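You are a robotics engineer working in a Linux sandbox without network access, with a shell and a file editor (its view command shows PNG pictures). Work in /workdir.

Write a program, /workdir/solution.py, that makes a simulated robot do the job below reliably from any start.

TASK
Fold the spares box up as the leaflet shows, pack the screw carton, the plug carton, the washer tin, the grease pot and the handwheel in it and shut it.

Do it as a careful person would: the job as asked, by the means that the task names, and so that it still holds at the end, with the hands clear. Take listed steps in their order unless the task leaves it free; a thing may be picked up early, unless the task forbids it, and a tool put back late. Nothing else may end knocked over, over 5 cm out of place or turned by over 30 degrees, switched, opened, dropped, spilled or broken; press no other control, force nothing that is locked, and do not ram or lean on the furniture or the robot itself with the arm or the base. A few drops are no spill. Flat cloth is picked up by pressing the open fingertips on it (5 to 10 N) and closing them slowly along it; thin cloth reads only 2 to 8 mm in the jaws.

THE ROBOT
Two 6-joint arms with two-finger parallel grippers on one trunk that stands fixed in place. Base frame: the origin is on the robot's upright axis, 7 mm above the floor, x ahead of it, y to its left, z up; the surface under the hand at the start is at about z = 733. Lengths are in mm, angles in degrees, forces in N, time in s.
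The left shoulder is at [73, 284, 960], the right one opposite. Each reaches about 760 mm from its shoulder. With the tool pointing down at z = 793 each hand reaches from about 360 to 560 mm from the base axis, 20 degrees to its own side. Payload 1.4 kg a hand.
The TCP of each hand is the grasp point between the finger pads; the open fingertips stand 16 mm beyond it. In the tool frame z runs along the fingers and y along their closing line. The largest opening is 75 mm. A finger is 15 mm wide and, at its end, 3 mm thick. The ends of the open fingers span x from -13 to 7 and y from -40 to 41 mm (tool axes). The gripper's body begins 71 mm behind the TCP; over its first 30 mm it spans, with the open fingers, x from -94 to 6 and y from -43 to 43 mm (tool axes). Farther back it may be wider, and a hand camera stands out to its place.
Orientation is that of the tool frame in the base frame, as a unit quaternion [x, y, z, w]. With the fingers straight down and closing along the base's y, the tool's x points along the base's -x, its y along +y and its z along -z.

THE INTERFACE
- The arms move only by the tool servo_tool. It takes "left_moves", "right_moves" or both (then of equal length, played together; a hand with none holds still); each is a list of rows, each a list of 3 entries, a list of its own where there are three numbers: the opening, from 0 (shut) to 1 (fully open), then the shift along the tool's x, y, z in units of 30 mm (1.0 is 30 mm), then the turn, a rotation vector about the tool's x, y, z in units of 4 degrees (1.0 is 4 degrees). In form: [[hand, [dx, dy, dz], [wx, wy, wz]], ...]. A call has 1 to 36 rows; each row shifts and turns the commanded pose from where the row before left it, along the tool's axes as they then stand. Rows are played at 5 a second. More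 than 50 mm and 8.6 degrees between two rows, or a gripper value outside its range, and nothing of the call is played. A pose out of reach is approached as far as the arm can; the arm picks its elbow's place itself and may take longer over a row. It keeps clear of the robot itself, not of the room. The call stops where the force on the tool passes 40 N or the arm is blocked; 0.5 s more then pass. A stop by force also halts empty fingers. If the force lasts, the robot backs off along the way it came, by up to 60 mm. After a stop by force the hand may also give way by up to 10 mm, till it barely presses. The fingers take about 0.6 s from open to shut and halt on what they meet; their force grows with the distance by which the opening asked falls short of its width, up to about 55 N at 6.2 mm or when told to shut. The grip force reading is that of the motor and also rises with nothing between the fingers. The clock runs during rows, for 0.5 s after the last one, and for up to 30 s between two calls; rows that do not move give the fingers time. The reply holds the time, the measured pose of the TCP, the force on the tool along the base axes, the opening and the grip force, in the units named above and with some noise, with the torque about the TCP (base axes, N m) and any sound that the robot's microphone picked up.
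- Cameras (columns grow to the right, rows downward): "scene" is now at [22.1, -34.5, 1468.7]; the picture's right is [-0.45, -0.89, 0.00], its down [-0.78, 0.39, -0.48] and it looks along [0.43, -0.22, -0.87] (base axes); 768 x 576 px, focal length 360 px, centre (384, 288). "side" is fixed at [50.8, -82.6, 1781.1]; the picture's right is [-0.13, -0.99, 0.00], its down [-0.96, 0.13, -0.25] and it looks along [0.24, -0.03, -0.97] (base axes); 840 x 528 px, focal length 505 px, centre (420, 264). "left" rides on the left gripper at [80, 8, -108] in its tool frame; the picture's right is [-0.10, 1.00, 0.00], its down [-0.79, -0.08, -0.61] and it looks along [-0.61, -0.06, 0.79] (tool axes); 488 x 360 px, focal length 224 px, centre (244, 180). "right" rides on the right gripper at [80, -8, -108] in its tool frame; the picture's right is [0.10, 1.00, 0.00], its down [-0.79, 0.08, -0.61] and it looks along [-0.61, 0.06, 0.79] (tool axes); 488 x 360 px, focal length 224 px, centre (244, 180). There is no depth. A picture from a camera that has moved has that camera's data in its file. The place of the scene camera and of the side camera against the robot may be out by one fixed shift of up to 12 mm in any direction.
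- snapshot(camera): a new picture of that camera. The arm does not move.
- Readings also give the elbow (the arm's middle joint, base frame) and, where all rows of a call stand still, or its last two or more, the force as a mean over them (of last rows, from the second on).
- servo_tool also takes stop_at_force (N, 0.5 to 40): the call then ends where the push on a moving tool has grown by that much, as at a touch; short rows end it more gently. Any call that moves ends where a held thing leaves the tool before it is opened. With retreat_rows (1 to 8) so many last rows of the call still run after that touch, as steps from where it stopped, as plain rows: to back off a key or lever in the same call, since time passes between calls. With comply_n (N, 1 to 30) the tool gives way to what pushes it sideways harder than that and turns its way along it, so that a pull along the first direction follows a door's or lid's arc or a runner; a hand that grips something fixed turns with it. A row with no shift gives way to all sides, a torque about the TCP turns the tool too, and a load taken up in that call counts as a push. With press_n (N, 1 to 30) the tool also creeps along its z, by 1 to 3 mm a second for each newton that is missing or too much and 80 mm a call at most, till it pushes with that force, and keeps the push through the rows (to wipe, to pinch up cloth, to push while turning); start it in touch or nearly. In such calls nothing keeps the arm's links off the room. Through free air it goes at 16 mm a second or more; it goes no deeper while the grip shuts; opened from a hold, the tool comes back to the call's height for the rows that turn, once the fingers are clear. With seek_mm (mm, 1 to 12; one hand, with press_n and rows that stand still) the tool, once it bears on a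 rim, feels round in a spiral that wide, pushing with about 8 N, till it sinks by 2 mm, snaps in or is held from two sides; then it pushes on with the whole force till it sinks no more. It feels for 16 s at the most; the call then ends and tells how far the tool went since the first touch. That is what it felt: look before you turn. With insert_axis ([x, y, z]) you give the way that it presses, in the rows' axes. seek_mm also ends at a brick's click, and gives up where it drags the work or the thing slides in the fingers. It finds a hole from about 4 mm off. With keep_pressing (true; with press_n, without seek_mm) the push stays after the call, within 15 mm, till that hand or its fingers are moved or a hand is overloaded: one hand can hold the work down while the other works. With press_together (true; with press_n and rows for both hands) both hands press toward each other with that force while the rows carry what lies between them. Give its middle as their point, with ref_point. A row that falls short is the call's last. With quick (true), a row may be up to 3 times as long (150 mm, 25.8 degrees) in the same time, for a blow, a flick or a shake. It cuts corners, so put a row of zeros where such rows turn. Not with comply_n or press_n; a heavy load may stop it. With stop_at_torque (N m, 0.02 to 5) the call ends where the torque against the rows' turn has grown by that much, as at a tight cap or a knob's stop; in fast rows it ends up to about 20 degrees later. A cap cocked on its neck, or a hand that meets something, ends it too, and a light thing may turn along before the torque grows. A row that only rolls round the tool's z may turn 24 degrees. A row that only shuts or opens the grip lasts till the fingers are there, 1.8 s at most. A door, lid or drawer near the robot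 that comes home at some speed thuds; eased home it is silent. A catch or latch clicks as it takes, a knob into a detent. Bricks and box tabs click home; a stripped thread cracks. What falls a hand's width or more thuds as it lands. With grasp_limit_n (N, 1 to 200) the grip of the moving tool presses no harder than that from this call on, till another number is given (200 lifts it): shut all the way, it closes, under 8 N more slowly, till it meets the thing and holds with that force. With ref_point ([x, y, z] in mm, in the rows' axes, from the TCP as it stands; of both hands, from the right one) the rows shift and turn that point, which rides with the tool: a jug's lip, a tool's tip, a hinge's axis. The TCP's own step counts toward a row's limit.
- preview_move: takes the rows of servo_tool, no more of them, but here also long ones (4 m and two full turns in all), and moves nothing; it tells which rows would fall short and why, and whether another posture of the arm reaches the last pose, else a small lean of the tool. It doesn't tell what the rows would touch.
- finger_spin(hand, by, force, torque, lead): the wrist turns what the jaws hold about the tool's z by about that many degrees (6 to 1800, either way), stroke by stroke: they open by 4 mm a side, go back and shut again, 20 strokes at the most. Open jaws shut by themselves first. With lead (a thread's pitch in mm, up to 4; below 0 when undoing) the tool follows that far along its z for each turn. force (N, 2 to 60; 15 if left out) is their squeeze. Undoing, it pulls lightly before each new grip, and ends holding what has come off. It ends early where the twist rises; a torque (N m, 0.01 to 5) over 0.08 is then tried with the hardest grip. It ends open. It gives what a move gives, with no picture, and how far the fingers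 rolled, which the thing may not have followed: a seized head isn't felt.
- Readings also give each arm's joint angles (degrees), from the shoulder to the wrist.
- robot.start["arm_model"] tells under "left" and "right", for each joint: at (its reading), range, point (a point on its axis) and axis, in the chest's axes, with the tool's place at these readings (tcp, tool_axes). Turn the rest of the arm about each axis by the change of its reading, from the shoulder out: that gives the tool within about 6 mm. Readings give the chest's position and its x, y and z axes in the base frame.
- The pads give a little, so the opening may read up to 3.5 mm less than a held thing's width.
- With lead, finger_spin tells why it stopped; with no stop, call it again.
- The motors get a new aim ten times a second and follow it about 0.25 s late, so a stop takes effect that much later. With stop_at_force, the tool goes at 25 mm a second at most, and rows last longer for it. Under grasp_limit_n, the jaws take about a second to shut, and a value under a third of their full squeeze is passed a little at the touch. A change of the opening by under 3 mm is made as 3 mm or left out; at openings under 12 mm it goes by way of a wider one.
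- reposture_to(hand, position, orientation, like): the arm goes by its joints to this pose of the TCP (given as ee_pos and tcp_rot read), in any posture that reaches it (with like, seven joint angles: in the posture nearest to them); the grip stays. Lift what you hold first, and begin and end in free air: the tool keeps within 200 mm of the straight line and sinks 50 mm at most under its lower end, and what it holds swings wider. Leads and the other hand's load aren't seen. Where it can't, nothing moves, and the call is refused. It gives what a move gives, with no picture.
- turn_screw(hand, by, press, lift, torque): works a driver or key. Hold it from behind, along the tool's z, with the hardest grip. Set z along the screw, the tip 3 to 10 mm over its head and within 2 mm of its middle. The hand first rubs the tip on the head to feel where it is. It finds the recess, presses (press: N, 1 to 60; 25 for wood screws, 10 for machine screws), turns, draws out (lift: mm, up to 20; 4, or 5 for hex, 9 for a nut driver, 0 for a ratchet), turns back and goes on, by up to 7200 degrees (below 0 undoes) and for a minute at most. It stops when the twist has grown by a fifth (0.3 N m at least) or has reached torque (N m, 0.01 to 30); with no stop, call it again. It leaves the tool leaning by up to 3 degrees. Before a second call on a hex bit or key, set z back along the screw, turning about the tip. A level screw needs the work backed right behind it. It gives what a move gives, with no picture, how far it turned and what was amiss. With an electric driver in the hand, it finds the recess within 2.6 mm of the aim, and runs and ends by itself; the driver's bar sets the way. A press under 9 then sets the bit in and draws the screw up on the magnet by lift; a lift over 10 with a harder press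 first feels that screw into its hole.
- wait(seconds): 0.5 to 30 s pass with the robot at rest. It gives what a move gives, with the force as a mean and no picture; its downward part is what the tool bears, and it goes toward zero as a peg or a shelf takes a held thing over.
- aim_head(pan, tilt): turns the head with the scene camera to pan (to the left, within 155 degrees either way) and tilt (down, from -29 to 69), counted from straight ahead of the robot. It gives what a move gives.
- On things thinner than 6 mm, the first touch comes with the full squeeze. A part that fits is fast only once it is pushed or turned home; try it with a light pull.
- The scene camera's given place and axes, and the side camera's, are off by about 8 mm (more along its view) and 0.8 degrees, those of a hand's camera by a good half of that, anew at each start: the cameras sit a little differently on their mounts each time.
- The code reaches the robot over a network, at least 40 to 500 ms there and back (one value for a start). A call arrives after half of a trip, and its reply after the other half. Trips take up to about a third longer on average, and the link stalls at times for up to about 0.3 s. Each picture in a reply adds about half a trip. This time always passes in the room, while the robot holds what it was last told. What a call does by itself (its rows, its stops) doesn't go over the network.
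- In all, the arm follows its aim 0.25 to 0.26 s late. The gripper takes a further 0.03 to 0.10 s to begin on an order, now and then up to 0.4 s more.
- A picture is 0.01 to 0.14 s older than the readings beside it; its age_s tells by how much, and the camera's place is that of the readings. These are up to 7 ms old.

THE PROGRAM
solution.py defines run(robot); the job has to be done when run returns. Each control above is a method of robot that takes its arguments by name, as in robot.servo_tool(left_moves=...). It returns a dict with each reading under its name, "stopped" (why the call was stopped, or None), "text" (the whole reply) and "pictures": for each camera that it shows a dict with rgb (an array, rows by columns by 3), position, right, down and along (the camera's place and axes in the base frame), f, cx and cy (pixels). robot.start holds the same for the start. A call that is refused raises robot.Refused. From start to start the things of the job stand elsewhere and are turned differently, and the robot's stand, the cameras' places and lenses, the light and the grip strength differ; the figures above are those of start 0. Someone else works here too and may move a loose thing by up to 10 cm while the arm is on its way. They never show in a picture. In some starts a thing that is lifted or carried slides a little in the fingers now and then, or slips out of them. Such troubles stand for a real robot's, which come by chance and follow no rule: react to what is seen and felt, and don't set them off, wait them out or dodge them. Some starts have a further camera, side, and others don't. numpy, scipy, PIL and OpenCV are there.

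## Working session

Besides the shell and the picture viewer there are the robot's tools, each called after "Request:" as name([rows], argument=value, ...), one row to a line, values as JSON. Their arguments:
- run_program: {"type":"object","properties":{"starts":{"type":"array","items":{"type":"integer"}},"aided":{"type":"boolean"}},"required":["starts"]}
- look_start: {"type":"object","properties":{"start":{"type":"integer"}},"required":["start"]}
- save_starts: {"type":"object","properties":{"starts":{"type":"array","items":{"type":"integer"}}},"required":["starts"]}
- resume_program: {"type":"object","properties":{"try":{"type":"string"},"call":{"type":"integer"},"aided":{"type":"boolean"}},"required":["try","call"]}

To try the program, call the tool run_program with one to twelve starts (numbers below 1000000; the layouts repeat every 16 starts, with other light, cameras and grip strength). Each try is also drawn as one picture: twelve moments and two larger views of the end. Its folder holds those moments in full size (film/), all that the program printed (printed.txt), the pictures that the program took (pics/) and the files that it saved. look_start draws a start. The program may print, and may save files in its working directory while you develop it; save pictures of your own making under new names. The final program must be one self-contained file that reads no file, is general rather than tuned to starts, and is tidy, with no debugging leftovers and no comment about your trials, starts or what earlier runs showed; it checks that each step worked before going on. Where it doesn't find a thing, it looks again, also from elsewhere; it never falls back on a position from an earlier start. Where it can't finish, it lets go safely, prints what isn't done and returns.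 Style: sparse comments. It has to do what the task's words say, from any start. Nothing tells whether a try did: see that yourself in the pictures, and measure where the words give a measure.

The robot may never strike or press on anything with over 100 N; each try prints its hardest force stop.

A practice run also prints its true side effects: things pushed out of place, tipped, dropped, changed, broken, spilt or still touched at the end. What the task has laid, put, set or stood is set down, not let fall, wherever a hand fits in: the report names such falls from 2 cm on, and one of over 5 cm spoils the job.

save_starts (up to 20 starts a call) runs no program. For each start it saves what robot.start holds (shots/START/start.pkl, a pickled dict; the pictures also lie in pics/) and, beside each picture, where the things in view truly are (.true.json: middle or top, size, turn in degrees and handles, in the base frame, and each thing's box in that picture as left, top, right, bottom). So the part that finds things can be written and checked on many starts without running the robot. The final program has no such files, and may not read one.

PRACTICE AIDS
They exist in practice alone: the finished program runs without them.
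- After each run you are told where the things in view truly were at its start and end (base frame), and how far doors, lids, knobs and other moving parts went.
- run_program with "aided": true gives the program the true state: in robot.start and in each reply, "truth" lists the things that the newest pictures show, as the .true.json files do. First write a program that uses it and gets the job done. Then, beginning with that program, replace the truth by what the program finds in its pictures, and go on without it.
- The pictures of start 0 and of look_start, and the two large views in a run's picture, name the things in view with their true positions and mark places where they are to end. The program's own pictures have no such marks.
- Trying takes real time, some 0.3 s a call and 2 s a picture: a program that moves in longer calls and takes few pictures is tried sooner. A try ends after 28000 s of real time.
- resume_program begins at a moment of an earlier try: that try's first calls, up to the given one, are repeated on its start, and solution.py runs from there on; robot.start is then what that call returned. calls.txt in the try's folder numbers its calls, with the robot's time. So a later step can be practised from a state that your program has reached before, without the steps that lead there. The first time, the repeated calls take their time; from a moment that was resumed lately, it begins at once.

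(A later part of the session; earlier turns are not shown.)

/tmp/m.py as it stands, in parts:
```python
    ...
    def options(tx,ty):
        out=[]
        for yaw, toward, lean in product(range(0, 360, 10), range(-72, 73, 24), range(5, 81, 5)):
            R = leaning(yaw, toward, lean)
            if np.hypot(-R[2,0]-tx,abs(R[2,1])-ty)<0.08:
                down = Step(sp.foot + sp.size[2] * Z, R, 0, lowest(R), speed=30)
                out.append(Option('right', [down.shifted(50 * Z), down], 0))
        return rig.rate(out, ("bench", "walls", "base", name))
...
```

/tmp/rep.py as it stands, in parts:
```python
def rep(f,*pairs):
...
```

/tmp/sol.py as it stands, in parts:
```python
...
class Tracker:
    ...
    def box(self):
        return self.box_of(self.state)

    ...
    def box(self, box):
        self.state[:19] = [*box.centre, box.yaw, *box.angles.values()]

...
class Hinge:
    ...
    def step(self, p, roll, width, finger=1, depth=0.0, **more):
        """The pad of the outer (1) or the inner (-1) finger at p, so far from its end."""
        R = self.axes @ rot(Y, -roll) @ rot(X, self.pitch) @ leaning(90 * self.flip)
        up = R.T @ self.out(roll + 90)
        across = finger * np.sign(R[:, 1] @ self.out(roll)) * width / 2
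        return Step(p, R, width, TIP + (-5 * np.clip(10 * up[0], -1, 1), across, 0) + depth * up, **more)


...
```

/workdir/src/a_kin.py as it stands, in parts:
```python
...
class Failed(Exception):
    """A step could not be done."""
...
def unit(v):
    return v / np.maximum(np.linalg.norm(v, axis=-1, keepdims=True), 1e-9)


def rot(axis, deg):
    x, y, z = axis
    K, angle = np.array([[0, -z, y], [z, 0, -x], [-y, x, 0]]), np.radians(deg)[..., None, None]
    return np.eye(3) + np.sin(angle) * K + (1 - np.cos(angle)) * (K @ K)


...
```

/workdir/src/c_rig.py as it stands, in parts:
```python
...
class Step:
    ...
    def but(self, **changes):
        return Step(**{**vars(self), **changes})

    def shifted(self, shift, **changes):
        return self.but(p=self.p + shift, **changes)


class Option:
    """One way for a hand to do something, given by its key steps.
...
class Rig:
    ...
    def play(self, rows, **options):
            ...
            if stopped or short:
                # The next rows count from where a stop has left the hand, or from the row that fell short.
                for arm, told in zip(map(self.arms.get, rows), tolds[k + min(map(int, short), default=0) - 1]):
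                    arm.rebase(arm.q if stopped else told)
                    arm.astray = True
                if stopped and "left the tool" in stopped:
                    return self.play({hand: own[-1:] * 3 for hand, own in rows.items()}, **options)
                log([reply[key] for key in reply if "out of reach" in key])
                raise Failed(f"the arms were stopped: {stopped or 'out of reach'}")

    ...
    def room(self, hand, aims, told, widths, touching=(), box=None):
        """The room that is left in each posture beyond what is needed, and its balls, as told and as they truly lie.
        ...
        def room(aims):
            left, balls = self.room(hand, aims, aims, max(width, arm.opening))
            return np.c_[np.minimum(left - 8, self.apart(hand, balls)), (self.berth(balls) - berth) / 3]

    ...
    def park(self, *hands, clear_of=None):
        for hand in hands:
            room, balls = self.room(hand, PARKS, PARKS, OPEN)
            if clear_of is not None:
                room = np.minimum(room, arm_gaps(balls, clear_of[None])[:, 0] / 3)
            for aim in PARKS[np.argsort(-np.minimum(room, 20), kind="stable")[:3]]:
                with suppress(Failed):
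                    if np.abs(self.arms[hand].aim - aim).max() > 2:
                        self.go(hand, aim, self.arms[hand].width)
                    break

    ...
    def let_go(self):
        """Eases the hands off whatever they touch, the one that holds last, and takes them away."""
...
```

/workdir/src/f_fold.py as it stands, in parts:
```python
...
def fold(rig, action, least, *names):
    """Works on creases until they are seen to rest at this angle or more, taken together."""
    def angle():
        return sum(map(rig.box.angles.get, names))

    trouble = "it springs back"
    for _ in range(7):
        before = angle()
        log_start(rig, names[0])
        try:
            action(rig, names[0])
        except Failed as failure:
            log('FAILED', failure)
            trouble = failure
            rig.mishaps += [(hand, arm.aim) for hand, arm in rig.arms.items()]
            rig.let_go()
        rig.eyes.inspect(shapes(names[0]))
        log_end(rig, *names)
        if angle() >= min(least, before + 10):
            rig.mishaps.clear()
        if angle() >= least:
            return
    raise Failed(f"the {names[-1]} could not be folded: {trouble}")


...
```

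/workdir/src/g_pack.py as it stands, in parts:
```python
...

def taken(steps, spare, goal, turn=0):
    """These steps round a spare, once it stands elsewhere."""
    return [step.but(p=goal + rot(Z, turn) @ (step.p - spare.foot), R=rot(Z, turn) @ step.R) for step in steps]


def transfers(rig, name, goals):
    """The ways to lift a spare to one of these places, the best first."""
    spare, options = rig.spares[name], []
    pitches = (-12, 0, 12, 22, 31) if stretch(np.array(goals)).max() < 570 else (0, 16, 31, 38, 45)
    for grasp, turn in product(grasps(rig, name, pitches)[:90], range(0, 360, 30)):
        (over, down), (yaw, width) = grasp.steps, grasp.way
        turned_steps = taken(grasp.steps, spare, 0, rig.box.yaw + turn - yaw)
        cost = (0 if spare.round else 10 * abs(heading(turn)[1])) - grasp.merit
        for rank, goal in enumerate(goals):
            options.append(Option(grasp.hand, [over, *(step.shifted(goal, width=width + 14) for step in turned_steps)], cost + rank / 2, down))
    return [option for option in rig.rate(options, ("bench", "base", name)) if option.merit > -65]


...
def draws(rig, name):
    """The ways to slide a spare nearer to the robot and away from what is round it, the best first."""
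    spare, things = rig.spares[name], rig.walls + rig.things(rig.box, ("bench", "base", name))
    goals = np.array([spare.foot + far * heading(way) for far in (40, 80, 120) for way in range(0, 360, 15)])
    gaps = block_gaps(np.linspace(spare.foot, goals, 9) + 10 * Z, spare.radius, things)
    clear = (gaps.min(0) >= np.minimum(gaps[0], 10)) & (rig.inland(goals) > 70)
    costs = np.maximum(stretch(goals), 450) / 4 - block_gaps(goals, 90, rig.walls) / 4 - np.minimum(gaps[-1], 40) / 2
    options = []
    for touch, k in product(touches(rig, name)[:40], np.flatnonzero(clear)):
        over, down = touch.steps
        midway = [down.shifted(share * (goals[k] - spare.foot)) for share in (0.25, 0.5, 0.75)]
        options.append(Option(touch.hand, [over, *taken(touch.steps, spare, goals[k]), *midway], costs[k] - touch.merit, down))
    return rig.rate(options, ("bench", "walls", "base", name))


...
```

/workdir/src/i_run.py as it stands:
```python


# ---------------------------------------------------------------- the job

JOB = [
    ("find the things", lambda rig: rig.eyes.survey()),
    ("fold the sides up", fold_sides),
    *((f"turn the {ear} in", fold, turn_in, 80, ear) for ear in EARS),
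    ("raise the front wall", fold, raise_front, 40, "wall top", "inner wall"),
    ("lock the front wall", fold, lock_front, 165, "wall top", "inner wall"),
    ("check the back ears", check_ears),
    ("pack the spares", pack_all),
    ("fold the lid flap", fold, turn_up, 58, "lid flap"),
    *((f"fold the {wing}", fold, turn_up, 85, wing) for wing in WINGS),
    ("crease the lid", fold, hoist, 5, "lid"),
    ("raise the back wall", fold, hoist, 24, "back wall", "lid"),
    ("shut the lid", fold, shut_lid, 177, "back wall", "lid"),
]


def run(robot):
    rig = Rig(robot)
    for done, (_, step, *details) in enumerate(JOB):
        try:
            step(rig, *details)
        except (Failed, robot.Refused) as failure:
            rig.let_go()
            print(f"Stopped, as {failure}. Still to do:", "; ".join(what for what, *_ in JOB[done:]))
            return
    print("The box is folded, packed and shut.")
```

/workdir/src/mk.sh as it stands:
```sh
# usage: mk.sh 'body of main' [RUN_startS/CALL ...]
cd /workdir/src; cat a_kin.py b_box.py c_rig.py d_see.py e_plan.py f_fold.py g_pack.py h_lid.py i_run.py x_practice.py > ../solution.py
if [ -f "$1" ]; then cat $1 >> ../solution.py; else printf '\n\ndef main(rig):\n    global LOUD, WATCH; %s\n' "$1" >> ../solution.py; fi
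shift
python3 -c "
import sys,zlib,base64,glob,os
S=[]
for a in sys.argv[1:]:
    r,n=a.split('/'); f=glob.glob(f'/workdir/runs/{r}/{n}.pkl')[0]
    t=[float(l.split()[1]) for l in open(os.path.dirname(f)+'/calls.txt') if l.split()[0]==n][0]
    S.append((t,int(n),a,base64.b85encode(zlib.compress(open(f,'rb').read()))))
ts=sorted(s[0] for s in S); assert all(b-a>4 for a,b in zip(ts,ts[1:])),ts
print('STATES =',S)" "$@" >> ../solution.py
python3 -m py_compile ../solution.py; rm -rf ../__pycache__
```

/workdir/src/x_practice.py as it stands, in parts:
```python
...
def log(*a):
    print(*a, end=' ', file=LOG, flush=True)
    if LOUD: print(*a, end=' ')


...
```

View /workdir/v/a.png

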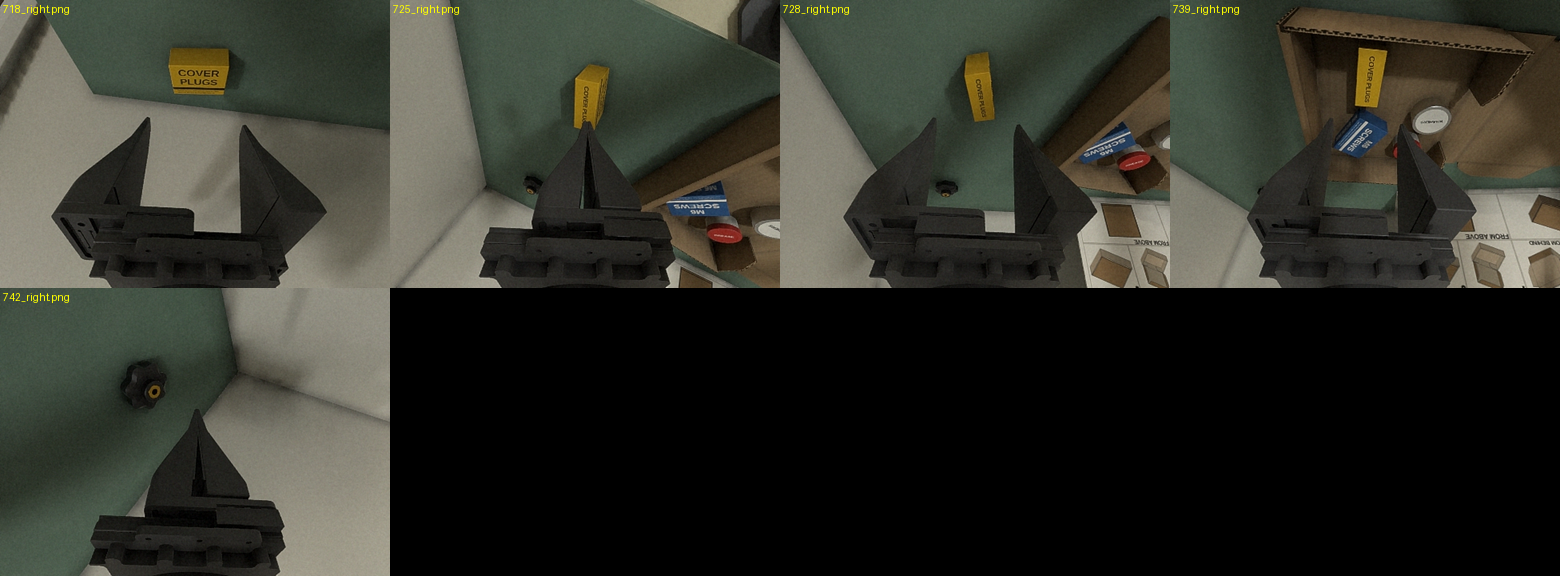

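```bash
cd /workdir/src; grep -n "^class \|^def \|    def " d_see.py; sed -n '/^class Spare/,/^class Tracker/p' d_see.py | head -150
```

```text
10:def rim_samples():
27:def rim(box):
33:class Lens:
34:    def __init__(self, place, axes, f, centre):
37:    def pixels(self, points):
41:    def on_level(self, pixels, z):
45:    def edges(self, points, alongs, outs):
52:def sample(image, pixels):
56:def across(image, at, normals, offsets):
60:class View:
63:    def __init__(self, camera, picture, cast=None):
83:    def lens(self, errors):
95:    def cover(self, lens, box):
101:    def misfit(self, lens, box):
106:    def past_arms(self, lens):
114:    def likeness(self, lens, clear, box, names):
132:    def skyline(self, lens, box):
144:    def card_edges(self, at, normals, reach):
156:def mount_error(view):
169:    def contrast(pixels):
181:class Tracker:
188:    def __init__(self):
194:    def box_of(state):
198:    def box(self):
202:    def box(self, box):
205:    def lens(self, view):
208:    def build(self, hand):
211:    def doubt(self, shift=0.0, turn=0.0, angles=()):
215:    def loosen(self, hand, q):
225:    def update(self, view):
227:        def outline(state):
260:class TopView:
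263:    def __init__(self, view, lens, middle, size, step, yaw=0.0):
269:    def of(self, image):
272:    def stencil(self, polygons, reach):
279:    def best(self, scores):
284:def slid(image, stencil):
288:def find_box(view, lens, box):
301:def find_room(view, lens, z):
307:    def bounds(yaw):
324:class Spare:
329:    def __init__(self, size, depth=0, colour=None):
335:    def place(self, box, moved):
339:    def block(self, foot, yaw):
343:    def outline(self, yaw):
348:    def scores(self, plan, lens, top, turn):
357:    def find(self, view, lens, near, size, walls=()):
368:class Handwheel(Spare):
373:    def scores(self, plan, lens, top, turn):
381:def spares():
391:def best_of(fits):
395:class Eyes:
398:    def __init__(self, rig):
402:    def view(self, camera):
417:    def fitted(self, views, box, *doubts):
424:    def believe(self, tracker, agreeing):
431:    def locate(self, view, box):
434:    def confirm(self):
439:    def track(self, hands=(), shift=3, turn=1):
451:    def gauge(self, shapes, views=()):
455:        def fit(box, doubt=20):
470:        def score(angles):
484:    def inspect(self, shapes):
505:    def survey(self):
525:    def look_round(self):
532:    def count(self, names):
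541:    def glance(self, camera):
546:    def spot(self, name, view, size=None):
563:    def search(self, name):
579:    def lookouts(self, hands, targets, count=150):
590:    def calibrate(self, hand):
class Spare:
    """A thing to be packed. It shows its colour down to some depth below its top."""

    hub = None

    def __init__(self, size, depth=0, colour=None):
        self.size, self.depth, self.colour = np.array(size, float), depth, colour
        self.round = size[0] == size[1]
        self.radius = np.linalg.norm(self.outline(0)[0])
        self.foot, self.yaw, self.packed, self.tries = None, 0.0, False, 0

    def place(self, box, moved):
        """Its foot and yaw once the box has been moved."""
        return (box.carried(self.foot, moved), self.yaw + moved.yaw - box.yaw) if self.packed else (self.foot, self.yaw)

    def block(self, foot, yaw):
        half = self.size * (0.45 if self.round else 0.5)
        return block(foot, rot(Z, yaw), half * (-1, -1, 0), (*half[:2], self.size[2]))

    def outline(self, yaw):
        if self.round:
            return np.array([heading(deg) for deg in range(0, 360, 20)]) * self.size[0] / 2
        return np.array([(-1, -1, 0), (1, -1, 0), (1, 1, 0), (-1, 1, 0)]) * self.size / 2 @ rot(Z, yaw).T

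    def scores(self, plan, lens, top, turn):
        """For each yaw, how well it fits at each point of the plan."""
        own = cv2.morphologyEx(plan.of(self.colour(plan.view)), cv2.MORPH_CLOSE, np.ones((9 // plan.step | 1,) * 2))
        for yaw in (0,) if self.round else range(0, 180, turn):
            lower = lens.on_level(lens.pixels(top + self.outline(yaw) - self.depth * Z), top[2]) - top
            shape = plan.stencil([cv2.convexHull(np.float32([*self.outline(yaw), *lower])[:, :2].copy())[:, 0]], 70)
            ring = cv2.dilate(shape, np.ones((12 // plan.step + 1,) * 2)) - shape
            yield slid(own, shape / shape.sum() - ring / (ring.sum() + 1)), yaw

    def find(self, view, lens, near, size, walls=()):
        """Looks for it on a square round a point of what it stands on. Returns its foot and yaw, or None."""
        top, clear = near + self.size[2] * Z, view.past_arms(lens) | (view.camera in HANDS)
        for size, step, turn in ((size, 2, 15), (24, 1, 2)):
            plan = TopView(view, lens, top, size + 110, step)
            open_ground = plan.of(clear) * (np.abs(plan.points - top).max(2) < size / 2) * (block_gaps(plan.points, 10, walls) > 0)
            score, top, yaw = max(((*plan.best(open_ground * scores), yaw) for scores, yaw in self.scores(plan, lens, top, turn)),
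                                  key=lambda each: each[0])
        return (top - self.size[2] * Z, yaw) if score > 0.45 else None


class Handwheel(Spare):
    """It is known by the brass bush in its black hub, and held by that hub, given by its width and the height of its foot."""

    hub = (22, 12)

    def scores(self, plan, lens, top, turn):
        brass, radii = plan.of(plan.view.yellow), np.hypot(*np.mgrid[-12:13:plan.step, -12:13:plan.step])
        bush = slid(brass, (radii < 8) / (radii < 8).sum())
        around = cv2.dilate(cv2.GaussianBlur(np.abs(brass), (0, 0), 1 / plan.step), np.uint8(np.abs(radii - 12) < 0.6 * plan.step))
        black = plan.of(plan.view.black)
        yield (bush - around) / (np.abs(bush) + 4) * np.minimum(4 * slid(black, (radii > 9) / (radii > 9).sum()), 2), 0


def spares():
    return {
        "screw carton": Spare((68, 44, 22), 22, lambda view: view.golden < -0.1),
        "plug carton": Spare((54, 40, 22), 22, lambda view: (view.golden > 0.3) & (view.yellow > 14) & (view.warm < 0.25)),
        "washer tin": Spare((46, 46, 20), 0, lambda view: view.pale),
        "grease pot": Spare((40, 40, 24), 8, lambda view: view.warm > 0.25),
        "handwheel": Handwheel((46, 46, 24)),
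    }


def best_of(fits):
    return max(fits, key=lambda fit: fit[1])


class Eyes:
    """Keeps the rig's knowledge of the box, the spares and its own arms up to date."""

    def __init__(self, rig):
        self.rig, self.tracker = rig, Tracker()
        self.casts, self.mounts, self.rng = {}, {hand: [] for hand in HANDS}, np.random.default_rng(0)

    def view(self, camera):
        arms, reply = self.rig.arms, self.rig.robot.wait(seconds=0.5)
        view = View(camera, self.rig.robot.snapshot(camera=camera)["pictures"][camera], self.casts.get(camera))
        self.casts[camera] = view.cast
        for arm in arms.values():
            arm.read(reply)
            centres, radii = arm.build.balls(arm.q[None], arm.opening)
            view.arms.append((centres[0], radii))
        if camera in HANDS:
            mounts = self.mounts[camera]
            if len(mounts) < 7 and arms[camera].opening > OPEN - 1:
                mounts.append(mount_error(view))
            view.q, view.mount = arms[camera].posture(), np.median(mounts, 0)
        return view

    def fitted(self, views, box, *doubts):
        """What the tracker would make of these pictures, starting from this box, and how many points then agree."""
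        tracker = deepcopy(self.tracker)
        tracker.box = box
        tracker.doubt(*doubts)
        return tracker, sum(map(tracker.update, views))

    def believe(self, tracker, agreeing):
        self.tracker = tracker
        self.rig.relocate(tracker.box)
        for hand, arm in self.rig.arms.items():
            arm.build = tracker.build(hand)
        return agreeing

    def locate(self, view, box):
        return best_of(self.fitted([view], each, 12, 2) for each in [box] + find_box(view, self.tracker.lens(view), box))

    def confirm(self):
        view = self.view("scene")
        if view.misfit(self.tracker.lens(view), self.rig.box) > 0.04:
            raise Failed("the box has moved")

    def track(self, hands=(), shift=3, turn=1):
        """Finds the box again, which has most likely moved no further than this. Returns how far it has."""
        box, views = self.rig.box, [self.view(camera) for camera in ("scene", *hands)]
        tracker, agreeing = self.fitted(views, box, shift, turn)
        if not agreeing or views[0].misfit(tracker.lens(views[0]), tracker.box) > 0.04:
            log('LOST', agreeing, round(views[0].misfit(tracker.lens(views[0]), tracker.box), 3))
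            tracker, agreeing = self.fitted(views, self.locate(views[0], box)[0].box, 12, 3)
        if not agreeing:
            raise Failed("the box is not to be seen")
        self.believe(tracker, agreeing)
        return box.distance(tracker.box)

    def gauge(self, shapes, views=()):
        """Finds out which of these sets of angles the box has. Returns whether all the pictures bear that out."""
        views, names = views or [self.view(camera) for camera in ("scene", *HANDS)], list(shapes[0])

        def fit(box, doubt=20):
            return self.fitted(views, box, 8, 3, {name: doubt if name in names else 1 for name in list(PANELS)[1:]})

        fits, others = [fit(self.rig.box)], [self.rig.box.folded(shape) for shape in ({}, *shapes[::len(shapes) // 6])]
        if best_of(fits)[1] < 40:
            fits += map(fit, others)
            log('GLOST', [fit[1] for fit in fits])
        if best_of(fits)[1] < 40:
            fits += [fit(self.locate(views[0], other)[0].box) for other in others]
            log([fit[1] for fit in fits[-len(others):]])
        tracker = best_of(fits)[0]
        box, lenses, moving = tracker.box, [tracker.lens(view) for view in views], borne_by(names)
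        clears = [view.past_arms(lens) for view, lens in zip(views, lenses)]

        @cache
        def score(angles):
            shape = box.folded(dict(zip(names, angles)))
            return sum(view.likeness(lens, clear, shape, moving) for view, lens, clear in zip(views, lenses, clears))
```

```bash
cd /workdir/dev; python3 - <<'E'
from rep import rep
rep('g_pack.py','''        over, down = touch.steps
        midway = [down.shifted(share * (goals[k] - spare.foot)) for share in (0.25, 0.5, 0.75)]
        options.append(Option(touch.hand, [over, *taken(touch.steps, spare, goals[k]), *midway], costs[k] - touch.merit, down))
''','''        shift = goals[k] - spare.foot
        # Pressed behind its middle, it doesn't tip forward.
        over, down = (step.shifted(-unit(shift) * (3 if spare.hub else 7)) for step in touch.steps)
        steps = [over, over.shifted(shift), *(down.shifted(share * shift) for share in np.linspace(1, 0, 5))]
        options.append(Option(touch.hand, steps, costs[k] - touch.merit, down))
''','''def taken(steps, spare, goal, turn=0):
    """These steps round a spare, once it stands elsewhere."""
    return [step.but(p=goal + rot(Z, turn) @ (step.p - spare.foot), R=rot(Z, turn) @ step.R) for step in steps]


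''','','''        turned_steps = taken(grasp.steps, spare, 0, rig.box.yaw + turn - yaw)
''','''        R = rot(Z, rig.box.yaw + turn - yaw)
        turned_steps = [step.but(p=R @ (step.p - spare.foot), R=R @ step.R) for step in grasp.steps]
''','''            log('FAILED', failure)
''','''            log('FAILED', failure)
            print(f"The {name} is not packed yet: {failure}")
''')
rep('f_fold.py','''            trouble = failure
''','''            print(f"The {names[-1]} is not folded yet: {failure}")
''','''    trouble = "it springs back"
''','','''could not be folded: {trouble}")''','''could not be folded")''')
rep('c_rig.py','''raise Failed(f"the arms were stopped: {stopped or 'out of reach'}")''','''raise Failed("an arm has met something" if stopped else "an arm fell short")''',
'''            with suppress(Failed):
                if self.room(arm.name''','''            with suppress(Failed, self.robot.Refused):
                if self.room(arm.name''')
rep('i_run.py','''        except (Failed, robot.Refused) as failure:
            rig.let_go()
            print(f"Stopped, as {failure}. Still to do:", "; ".join(what for what, *_ in JOB[done:]))
''','''        except Exception as failure:
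            print(f"Stopped: {failure}. Still to do:", "; ".join(what for what, *_ in JOB[done:]))
            rig.let_go()
''')
E
grep -n "taken(" ../src/[a-i]_*.py; cat dall.sh; (sh dall.sh 0 1 2 3 4 5 6 7 8 9 10 11 12 13 14 15 > /tmp/dall.txt 2>&1 &) ; cd ../src; sh mk.sh 'global LOUD; LOUD=True; job(rig,8,9)' 151_start60/607 151_start57/619 151_start51/649
```

```text
cd /workdir/dev; export OMP_NUM_THREADS=1 OPENBLAS_NUM_THREADS=1
echo "$@" | tr ' ' '\n' | xargs -P2 -I{} sh -c 'python3 dry.py {} > /tmp/dry{}.txt 2>&1'
for n in "$@"; do sed -E 's/peak[0-9]+,-?[0-9]N //g; s/\([-0-9, ]+\) //g; s/slid . 0 0 //g; s/slid . 0 /hop/g; s/7[45]\.[0-9] //g; s/#[0-9]+ //; s/^[0-9]+s //; s/place [-0-9inf]+->[-0-9]+ />/; s/plan(-[0-9]+) (.) +[-0-9,]* /\1\2 /g; s/FAILED the hands cannot get at the box//; s/(screw|plug|washer|grease) //g; s/\[.*\]//' /tmp/dry$n.txt | tr '\n' ' ' | cut -c1-520; echo; done
```

Request:
resume_program(try="151_start60", call=607)

```text
start 60: the program ran to its end; ended at 1429 s after 85 calls; force stops 0; side effects: none; picture: runs/155_start60/film.png
truly, at the start (base frame, mm): spares box middle [340.0, 34.0, 741.0], turned 44.0 degrees; screw carton middle [490.0, -228.0, 750.0], turned -105.0 degrees; spares box inside top [339.0, 35.0, 742.0], turned 44.0 degrees; plug carton middle [673.0, -34.0, 750.0], turned -43.0 degrees; washer tin middle [559.0, -162.0, 749.0], turned 178.0 degrees; grease pot middle [594.0, -225.0, 751.0], turned -139.0 degrees; handwheel middle [603.0, 69.0, 751.0], turned 52.0 degrees; spares box back wall middle [259.0, 117.0, 741.0], turned to -0.0 degrees (shut 90.0, open 0.0); spares box left back ear middle [169.0, 29.0, 741.0], turned to 0.0 degrees (shut 90.0, open 0.0); spares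 box left side middle [250.0, -54.0, 741.0], turned to 0.0 degrees (shut 90.0, open 0.0); spares box lid middle [181.0, 196.0, 741.0], turned to 0.0 degrees (shut 90.0, open 0.0); spares box front wall middle [421.0, -49.0, 741.0], turned to -0.0 degrees (shut 90.0, open 0.0); spares box right back ear middle [349.0, 205.0, 741.0], turned to 0.0 degrees (shut 90.0, open 0.0); spares box right side middle [430.0, 122.0, 741.0], turned to 0.0 degrees (shut 90.0, open 0.0); spares box left front ear middle [332.0, -138.0, 741.0], turned to -0.0 degrees (shut 90.0, open 0.0); spares box wall top middle [441.0, -69.0, 741.0], turned to -0.0 degrees (shut 90.0, open 0.0)
truly, at the end (base frame, mm): spares box middle [343.0, -101.0, 741.0], turned 19.0 degrees; screw carton middle [309.0, -141.0, 753.0], turned -132.0 degrees; spares box inside top [342.0, -99.0, 742.0], turned 19.0 degrees; plug carton middle [388.0, -120.0, 753.0], turned -132.0 degrees; washer tin middle [322.0, -53.0, 752.0], turned 122.0 degrees; grease pot middle [381.0, -48.0, 754.0], turned -121.0 degrees; handwheel middle [279.0, -83.0, 754.0], turned -82.0 degrees; leaflet middle [459.0, 287.0, 886.0], turned -51.0 degrees; spares box lid flap middle [236.0, 216.0, 741.0], turned to 0.0 degrees (shut 90.0, open 0.0); spares box wall top middle [371.0, -184.0, 790.0], turned to 82.0 degrees (shut 90.0, open 0.0); spares box front wall middle [372.0, -188.0, 765.0], turned to 89.5 degrees (shut 90.0, open 0.0); spares box inner wall middle [370.0, -181.0, 767.0], turned to 97.1 degrees (shut 90.0, open 0.0); spares box left side middle [247.0, -133.0, 765.0], turned to 90.3 degrees (shut 90.0, open 0.0); spares box lid middle [270.0, 115.0, 741.0], turned to -0.0 degrees (shut 90.0, open 0.0); spares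 box right lid wing middle [379.0, 155.0, 741.0], turned to 0.1 degrees (shut 90.0, open 0.0); spares box left lid wing middle [159.0, 81.0, 741.0], turned to 0.0 degrees (shut 90.0, open 0.0)
truly, parts that move: spares box back wall turns from 90 (shut) to 0 (open) degrees: -0 at the start, -0 to -0 on the way, 0 at the end; spares box left back ear turns from 90 (shut) to 0 (open) degrees: 0 at the start, 0 to 88.5 on the way, 88.5 at the end; spares box left side turns from 90 (shut) to 0 (open) degrees: 0 at the start, 0 to 90.3 on the way, 90.3 at the end; spares box lid turns from 90 (shut) to 0 (open) degrees: 0 at the start, 0 to 0 on the way, -0 at the end; spares box front wall turns from 90 (shut) to 0 (open) degrees: -0 at the start, -0 to 89.5 on the way, 89.5 at the end; spares box right back ear turns from 90 (shut) to 0 (open) degrees: 0 at the start, 0 to 90.4 on the way, 90.4 at the end; spares box right side turns from 90 (shut) to 0 (open) degrees: 0 at the start, 0 to 90.1 on the way, 90.1 at the end; spares box left front ear turns from 90 (shut) to 0 (open) degrees: -0 at the start, -0 to 89.6 on the way, 89.6 at the end
#8 
3s <p@607> | screw carton plan-33 r   lookr 2 held lift 3.0 | washer tin plan-33 r   lookr 3 held lift 6.0 | grease pot plan-33 r   lookr 2 held lift 1.0 | handwheel plan-33 r   lookl 2 held lift 3.0 | plug carton plan-33 r   lookr 6 held draw 185.0 lookr 2 held lift 5.0 
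END <end@692>
```

```bash
for i in $(seq 56); do [ -s /tmp/dall.txt ] && break; sleep 10; done; grep -c END /tmp/dall.txt; for n in $(seq 0 15); do echo "$n $(grep -c END /tmp/dry$n.txt) $(grep -o draw /tmp/dry$n.txt | wc -l) $(grep -o 'FAILED.\{20\}\|CANNOT MOVE' /tmp/dry$n.txt | tr '\n' ' ') $(stat -c %y /tmp/dry$n.txt | cut -c12-16)"; done
```

```text
0
0 0 0  04:17
1 0 1  04:17
2 0 0  04:18
3 0 1  04:18
4 0 1  04:20
5 0 1  04:19
6 0 1  04:21
7 0 1  04:21
8 0 2  04:22
9 0 2  04:24
10 0 3  04:24
11 0 1  04:25
12 0 2  04:27
13 0 1  04:27
14 0 3  04:28
15 0 0  04:27
```

```bash
sleep 60; for n in $(seq 0 15); do echo "$n $(tail -c 130 /tmp/dry$n.txt | tr '\n' ' ')"; done; python3 /workdir/src/final.py; mkdir -p /workdir/src/old/r156; cp /workdir/src/*.py /workdir/src/old/r156/
```

```text
0 07->-9 380,-160,6 slid r 0 0 plan-5 r (0, -1, -20) -0,139 lag [-1.  1. -0.] lag [-1.  1. -0.] lag [-0.  1.  0.] lag [-0.  1.  0.] 
1 0->-17 560,20,140 slid l 0 0 plan-13 l (-30, 1, 30) 0,139 lag [-1. -1.  0.] lag [-1. -1.  0.] lag [-1. -1.  0.] lag [-1. -2.  0.] 
2 0->-9 400,-200,-1 slid r 0 0 plan-6 r (0, -1, -20) -0,139 lag [-0.  1. -0.] lag [-0.  1. -0.] lag [-0.  1.  0.] lag [-0.  1.  0.] 
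3 >-18 500,-20,67 slid r 0 0 plan-15 r (30, -1, -30) -0,139 lag [-1.  1.  0.] lag [-1.  1.  0.] lag [-1.  1.  0.] lag [-1.  1.  0.] 
4 40, -1, -30) -0,10  103s bw plan-15 r (30, -1, -30) 0,139 lag [-1.  1.  0.] lag [-1.  1.  0.] lag [-1.  1.  0.] lag [-1.  1.  0.] 
5 ->-17 500,20,60 slid r 0 0 plan-14 r (30, -1, -30) -0,139 lag [-1.  1.  0.] lag [-1.  1.  0.] lag [-1.  1.  0.] lag [-1.  1.  0.] 
6 0->-10 440,-80,51 slid r 0 0 plan-6 r (0, -1, -10) -0,139 lag [-1.  1.  0.] lag [-1.  1.  0.] lag [-1.  1.  0.] lag [-1.  1.  0.] 
7 -13 460,-40,52 slid r 0 0 plan-10 r (-30, -1, -20) -0,139 lag [-1.  1.  0.] lag [-1.  1.  0.] lag [-1.  1.  0.] lag [-1.  1.  0.] 
8 (-40, -1, -30) 0,10  91s bw plan-15 r (30, -1, -30) 0,139 lag [-1.  1. -0.] lag [-1.  1. -0.] lag [-1.  1.  0.] lag [-1.  1.  0.] 
9 40, -1, -30) 0,10  158s bw plan-12 r (30, -1, -30) -0,139 lag [-1.  1. -0.] lag [-1.  1. -0.] lag [-1.  1.  0.] lag [-1.  1.  0.] 
10 40, -1, -30) 0,10  103s bw plan-14 r (-30, -1, -30) 0,139 lag [-1.  1. -0.] lag [-1.  1. -0.] lag [-1.  1.  0.] lag [-1.  1.  0.] 
11  (-40, -1, -30) 0,10  97s bw plan-10 r (0, -1, -30) 0,139 lag [-1.  1. -0.] lag [-1.  1. -0.] lag [-1.  1.  0.] lag [-1.  1.  0.] 
12 -40, -1, -30) 0,10  139s bw plan-15 r (30, -1, -30) 0,139 lag [-1.  1. -0.] lag [-1.  1.  0.] lag [-1.  1.  0.] lag [-1.  1.  0.] 
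13 50->-8 460,-100,55 slid r 0 0 plan-5 r (0, -1, -10) 0,139 lag [-1.  1.  0.] lag [-1.  1.  0.] lag [-1.  1.  0.] lag [-1.  1.  0.] 
14 ->-11 420,-60,30 slid r 0 0 plan-8 r (30, -1, -20) -0,139 lag [-1.  1. -0.] lag [-1.  1.  0.] lag [-1.  1.  0.] lag [-1.  1.  0.] 
15 -40, -1, -30) 0,10  104s bw plan-15 r (30, -1, -30) 0,139 lag [-1.  1. -0.] lag [-1.  1.  0.] lag [-1.  1.  0.] lag [-1.  1.  0.] 
undefined set() unused set() set()
unused in shut_lid {'name'}
unused in scores {'turn', 'top', 'lens'}
2106 lines; longest 152
```

Request:
run_program(starts=[69,70,72,74,75,76,77,78,79,66,67,73])

```text
start 69: the program ran to its end; ended at 2862 s after 1323 calls; force stops 1, the hardest at 45 N; side effects: none; picture: runs/156_start69/film.png
truly, at the start (base frame, mm): spares box middle [350.0, 201.0, 745.0], turned 80.0 degrees; screw carton middle [690.0, -38.0, 755.0], turned 133.0 degrees; spares box inside top [348.0, 201.0, 747.0], turned 80.0 degrees; plug carton middle [627.0, -151.0, 755.0], turned -113.0 degrees; washer tin middle [636.0, 151.0, 754.0], turned 66.0 degrees; grease pot middle [564.0, -89.0, 756.0], turned 107.0 degrees; handwheel middle [475.0, -52.0, 756.0], turned 88.0 degrees; spares box back wall middle [236.0, 221.0, 745.0], turned to -0.0 degrees (shut 90.0, open 0.0); spares box front wall middle [464.0, 181.0, 745.0], turned to -0.0 degrees (shut 90.0, open 0.0); spares box right side middle [372.0, 325.0, 745.0], turned to 0.0 degrees (shut 90.0, open 0.0); spares box left side middle [328.0, 77.0, 745.0], turned to 0.0 degrees (shut 90.0, open 0.0); spares box wall top middle [492.0, 176.0, 745.0], turned to -0.0 degrees (shut 90.0, open 0.0); spares box right back ear middle [258.0, 345.0, 745.0], turned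 to 0.0 degrees (shut 90.0, open 0.0); spares box left back ear middle [214.0, 97.0, 745.0], turned to 0.0 degrees (shut 90.0, open 0.0); leaflet middle [520.0, 396.0, 891.0], turned -45.0 degrees; spares box right front ear middle [488.0, 304.0, 745.0], turned to -0.0 degrees (shut 90.0, open 0.0)
truly, at the end (base frame, mm): spares box middle [612.0, -99.0, 745.0], turned 62.0 degrees; screw carton middle [610.0, -153.0, 758.0], turned -147.0 degrees; spares box inside top [610.0, -98.0, 747.0], turned 62.0 degrees; plug carton middle [654.0, -77.0, 758.0], turned -88.0 degrees; washer tin middle [551.0, -128.0, 757.0], turned 129.0 degrees; grease pot middle [609.0, -32.0, 759.0], turned 139.0 degrees; handwheel middle [562.0, -74.0, 759.0], turned 177.0 degrees; leaflet middle [520.0, 396.0, 891.0], turned -45.0 degrees; spares box left lid wing middle [486.0, -144.0, 868.0], turned to 86.1 degrees (shut 90.0, open 0.0); spares box left back ear middle [499.0, -124.0, 770.0], turned to 89.7 degrees (shut 90.0, open 0.0); spares box lid middle [515.0, -48.0, 868.0], turned to 49.3 degrees (shut 90.0, open 0.0); spares box left side middle [564.0, -189.0, 770.0], turned to 88.8 degrees (shut 90.0, open 0.0); spares box lid flap middle [544.0, -63.0, 958.0], turned to 67.3 degrees (shut 90.0, open 0.0); spares box back wall middle [517.0, -49.0, 764.0], turned to 49.8 degrees (shut 90.0, open 0.0); door middle [269.0, -745.0, 1003.0], turned to 0.0 degrees (shut 0.0, open 100.0); spares box right lid wing middle [577.0, 29.0, 868.0], turned to 91.5 degrees (shut 90.0, open 0.0)
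truly, parts that move: spares box back wall turns from 90 (shut) to 0 (open) degrees: -0 at the start, -0.3 to 90.5 on the way, 49.8 at the end; spares box front wall turns from 90 (shut) to 0 (open) degrees: -0 at the start, -5.9 to 90.5 on the way, 89.5 at the end; spares box right side turns from 90 (shut) to 0 (open) degrees: 0 at the start, 0 to 148.4 on the way, 89.7 at the end; spares box left side turns from 90 (shut) to 0 (open) degrees: 0 at the start, 0 to 160 on the way, 88.8 at the end; spares box wall top turns from 90 (shut) to 0 (open) degrees: -0 at the start, -0.5 to 98.7 on the way, 78.3 at the end; spares box right back ear turns from 90 (shut) to 0 (open) degrees: 0 at the start, -34 to 158 on the way, 89.4 at the end; spares box left back ear turns from 90 (shut) to 0 (open) degrees: 0 at the start, -75.2 to 159.6 on the way, 89.7 at the end; spares box right front ear turns from 90 (shut) to 0 (open) degrees: -0 at the start, -34.1 to 156.6 on the way, 89.6 at the end
The left front ear is not folded yet: the finger slipped off the card
The inner wall is not folded yet: an arm has met something
The lid is not folded yet: the lid does not come down
The lid is not folded yet: the hands cannot get at the box
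The lid is not folded yet: the hands cannot get at the box
The lid is not folded yet: the hands cannot get at the box
The lid is not folded yet: the hands cannot get at the box
The lid is not folded yet: the hands cannot get at the box
Stopped: the lid could not be folded. Still to do: shut the lid

start 70: the program ran to its end; ended at 2869 s after 1258 calls; force stops 0; side effects: none; picture: runs/156_start70/film.png
truly, at the start (base frame, mm): spares box middle [335.0, 76.0, 749.0], turned 51.0 degrees; screw carton middle [470.0, -177.0, 758.0], turned 123.0 degrees; spares box inside top [333.0, 77.0, 750.0], turned 51.0 degrees; plug carton middle [526.0, -247.0, 758.0], turned 160.0 degrees; washer tin middle [609.0, -49.0, 757.0], turned 41.0 degrees; grease pot middle [671.0, -262.0, 759.0], turned 34.0 degrees; handwheel middle [718.0, -99.0, 759.0], turned 64.0 degrees; spares box back wall middle [245.0, 149.0, 749.0], turned to -0.0 degrees (shut 90.0, open 0.0); spares box right side middle [414.0, 174.0, 749.0], turned to 0.0 degrees (shut 90.0, open 0.0); spares box right back ear middle [325.0, 246.0, 749.0], turned to 0.0 degrees (shut 90.0, open 0.0); spares box left side middle [255.0, -22.0, 749.0], turned to 0.0 degrees (shut 90.0, open 0.0); spares box front wall middle [425.0, 2.0, 749.0], turned to -0.0 degrees (shut 90.0, open 0.0); spares box left front ear middle [346.0, -96.0, 749.0], turned to -0.0 degrees (shut 90.0, open 0.0); leaflet middle [494.0, 293.0, 894.0], turned -45.0 degrees; spares box left back ear middle [165.0, 51.0, 749.0], turned to 0.0 degrees (shut 90.0, open 0.0); spares box wall top middle [447.0, -15.0, 749.0], turned to -0.0 degrees (shut 90.0, open 0.0)
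truly, at the end (base frame, mm): spares box middle [481.0, -154.0, 749.0], turned 45.0 degrees; screw carton middle [470.0, -207.0, 761.0], turned -165.0 degrees; spares box inside top [480.0, -153.0, 750.0], turned 45.0 degrees; plug carton middle [530.0, -144.0, 761.0], turned -162.0 degrees; washer tin middle [416.0, -168.0, 760.0], turned -106.0 degrees; grease pot middle [493.0, -84.0, 762.0], turned 110.0 degrees; handwheel middle [442.0, -108.0, 762.0], turned 51.0 degrees; spares box left side middle [410.0, -225.0, 773.0], turned to 91.4 degrees (shut 90.0, open 0.0); spares box left lid wing middle [410.0, -219.0, 775.0], turned to 92.7 degrees (shut 90.0, open 0.0); leaflet middle [494.0, 293.0, 894.0], turned -45.0 degrees; spares box left back ear middle [366.0, -144.0, 772.0], turned to 89.5 degrees (shut 90.0, open 0.0); spares box left front ear middle [493.0, -267.0, 772.0], turned to 89.6 degrees (shut 90.0, open 0.0); spares box lid middle [476.0, -149.0, 794.0], turned to 94.6 degrees (shut 90.0, open 0.0); spares box back wall middle [415.0, -88.0, 773.0], turned to 87.6 degrees (shut 90.0, open 0.0); spares box wall top middle [544.0, -216.0, 798.0], turned to 80.0 degrees (shut 90.0, open 0.0); spares box inner wall middle [541.0, -213.0, 775.0], turned to 99.1 degrees (shut 90.0, open 0.0)
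truly, parts that move: spares box back wall turns from 90 (shut) to 0 (open) degrees: -0 at the start, -0.5 to 90.5 on the way, 87.6 at the end; spares box right side turns from 90 (shut) to 0 (open) degrees: 0 at the start, 0 to 147.3 on the way, 89.8 at the end; spares box right back ear turns from 90 (shut) to 0 (open) degrees: 0 at the start, -29.7 to 155.9 on the way, 89.4 at the end; spares box left side turns from 90 (shut) to 0 (open) degrees: 0 at the start, 0 to 149.6 on the way, 91.4 at the end; spares box front wall turns from 90 (shut) to 0 (open) degrees: -0 at the start, -6.6 to 90.5 on the way, 89.5 at the end; spares box left front ear turns from 90 (shut) to 0 (open) degrees: -0 at the start, -37.1 to 158.8 on the way, 89.6 at the end; spares box left back ear turns from 90 (shut) to 0 (open) degrees: 0 at the start, -39.6 to 155.5 on the way, 89.5 at the end; spares box wall top turns from 90 (shut) to 0 (open) degrees: -0 at the start, -0.1 to 98.5 on the way, 80 at the end
The right front ear is not folded yet: the finger slipped off the card
The inner wall is not folded yet: there is no room for the screw carton
The left lid wing is not folded yet: the finger slipped off the card
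The box is folded, packed and shut.

start 72: the program ran to its end; ended at 2391 s after 1151 calls; force stops 0; side effects: none; picture: runs/156_start72/film.png
truly, at the start (base frame, mm): spares box middle [303.0, 183.0, 747.0], turned 49.0 degrees; screw carton middle [479.0, -46.0, 757.0], turned 11.0 degrees; spares box inside top [301.0, 184.0, 749.0], turned 49.0 degrees; plug carton middle [620.0, -161.0, 757.0], turned -17.0 degrees; washer tin middle [543.0, 37.0, 756.0], turned -72.0 degrees; grease pot middle [349.0, -31.0, 758.0], turned 43.0 degrees; handwheel middle [610.0, -17.0, 758.0], turned -154.0 degrees; spares box front wall middle [391.0, 107.0, 747.0], turned to -0.0 degrees (shut 90.0, open 0.0); leaflet middle [402.0, 391.0, 893.0], turned -39.0 degrees; spares box right side middle [385.0, 278.0, 747.0], turned to 0.0 degrees (shut 90.0, open 0.0); spares box wall top middle [412.0, 88.0, 747.0], turned to -0.0 degrees (shut 90.0, open 0.0); spares box right front ear middle [474.0, 201.0, 747.0], turned to -0.0 degrees (shut 90.0, open 0.0); spares box inner wall middle [433.0, 71.0, 747.0], turned to 0.0 degrees (shut 90.0, open 0.0); spares box left front ear middle [309.0, 10.0, 747.0], turned to -0.0 degrees (shut 90.0, open 0.0); spares box back wall middle [215.0, 258.0, 747.0], turned to -0.0 degrees (shut 90.0, open 0.0); spares box left side middle [220.0, 87.0, 747.0], turned to 0.0 degrees (shut 90.0, open 0.0)
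truly, at the end (base frame, mm): spares box middle [467.0, -129.0, 747.0], turned 46.0 degrees; screw carton middle [515.0, -120.0, 760.0], turned 18.0 degrees; spares box inside top [465.0, -128.0, 749.0], turned 46.0 degrees; plug carton middle [456.0, -178.0, 760.0], turned 136.0 degrees; washer tin middle [424.0, -87.0, 759.0], turned 23.0 degrees; grease pot middle [401.0, -142.0, 761.0], turned 48.0 degrees; handwheel middle [486.0, -57.0, 761.0], turned -105.0 degrees; leaflet middle [402.0, 391.0, 893.0], turned -39.0 degrees; spares box left side middle [396.0, -203.0, 772.0], turned to 89.6 degrees (shut 90.0, open 0.0); spares box left lid wing middle [397.0, -196.0, 774.0], turned to 92.1 degrees (shut 90.0, open 0.0); spares box left back ear middle [351.0, -122.0, 772.0], turned to 89.7 degrees (shut 90.0, open 0.0); spares box left front ear middle [480.0, -242.0, 772.0], turned to 89.6 degrees (shut 90.0, open 0.0); spares box lid middle [461.0, -124.0, 793.0], turned to 94.6 degrees (shut 90.0, open 0.0); spares box back wall middle [400.0, -65.0, 772.0], turned to 87.6 degrees (shut 90.0, open 0.0); spares box wall top middle [531.0, -190.0, 797.0], turned to 79.5 degrees (shut 90.0, open 0.0); spares box inner wall middle [528.0, -188.0, 773.0], turned to 99.6 degrees (shut 90.0, open 0.0)
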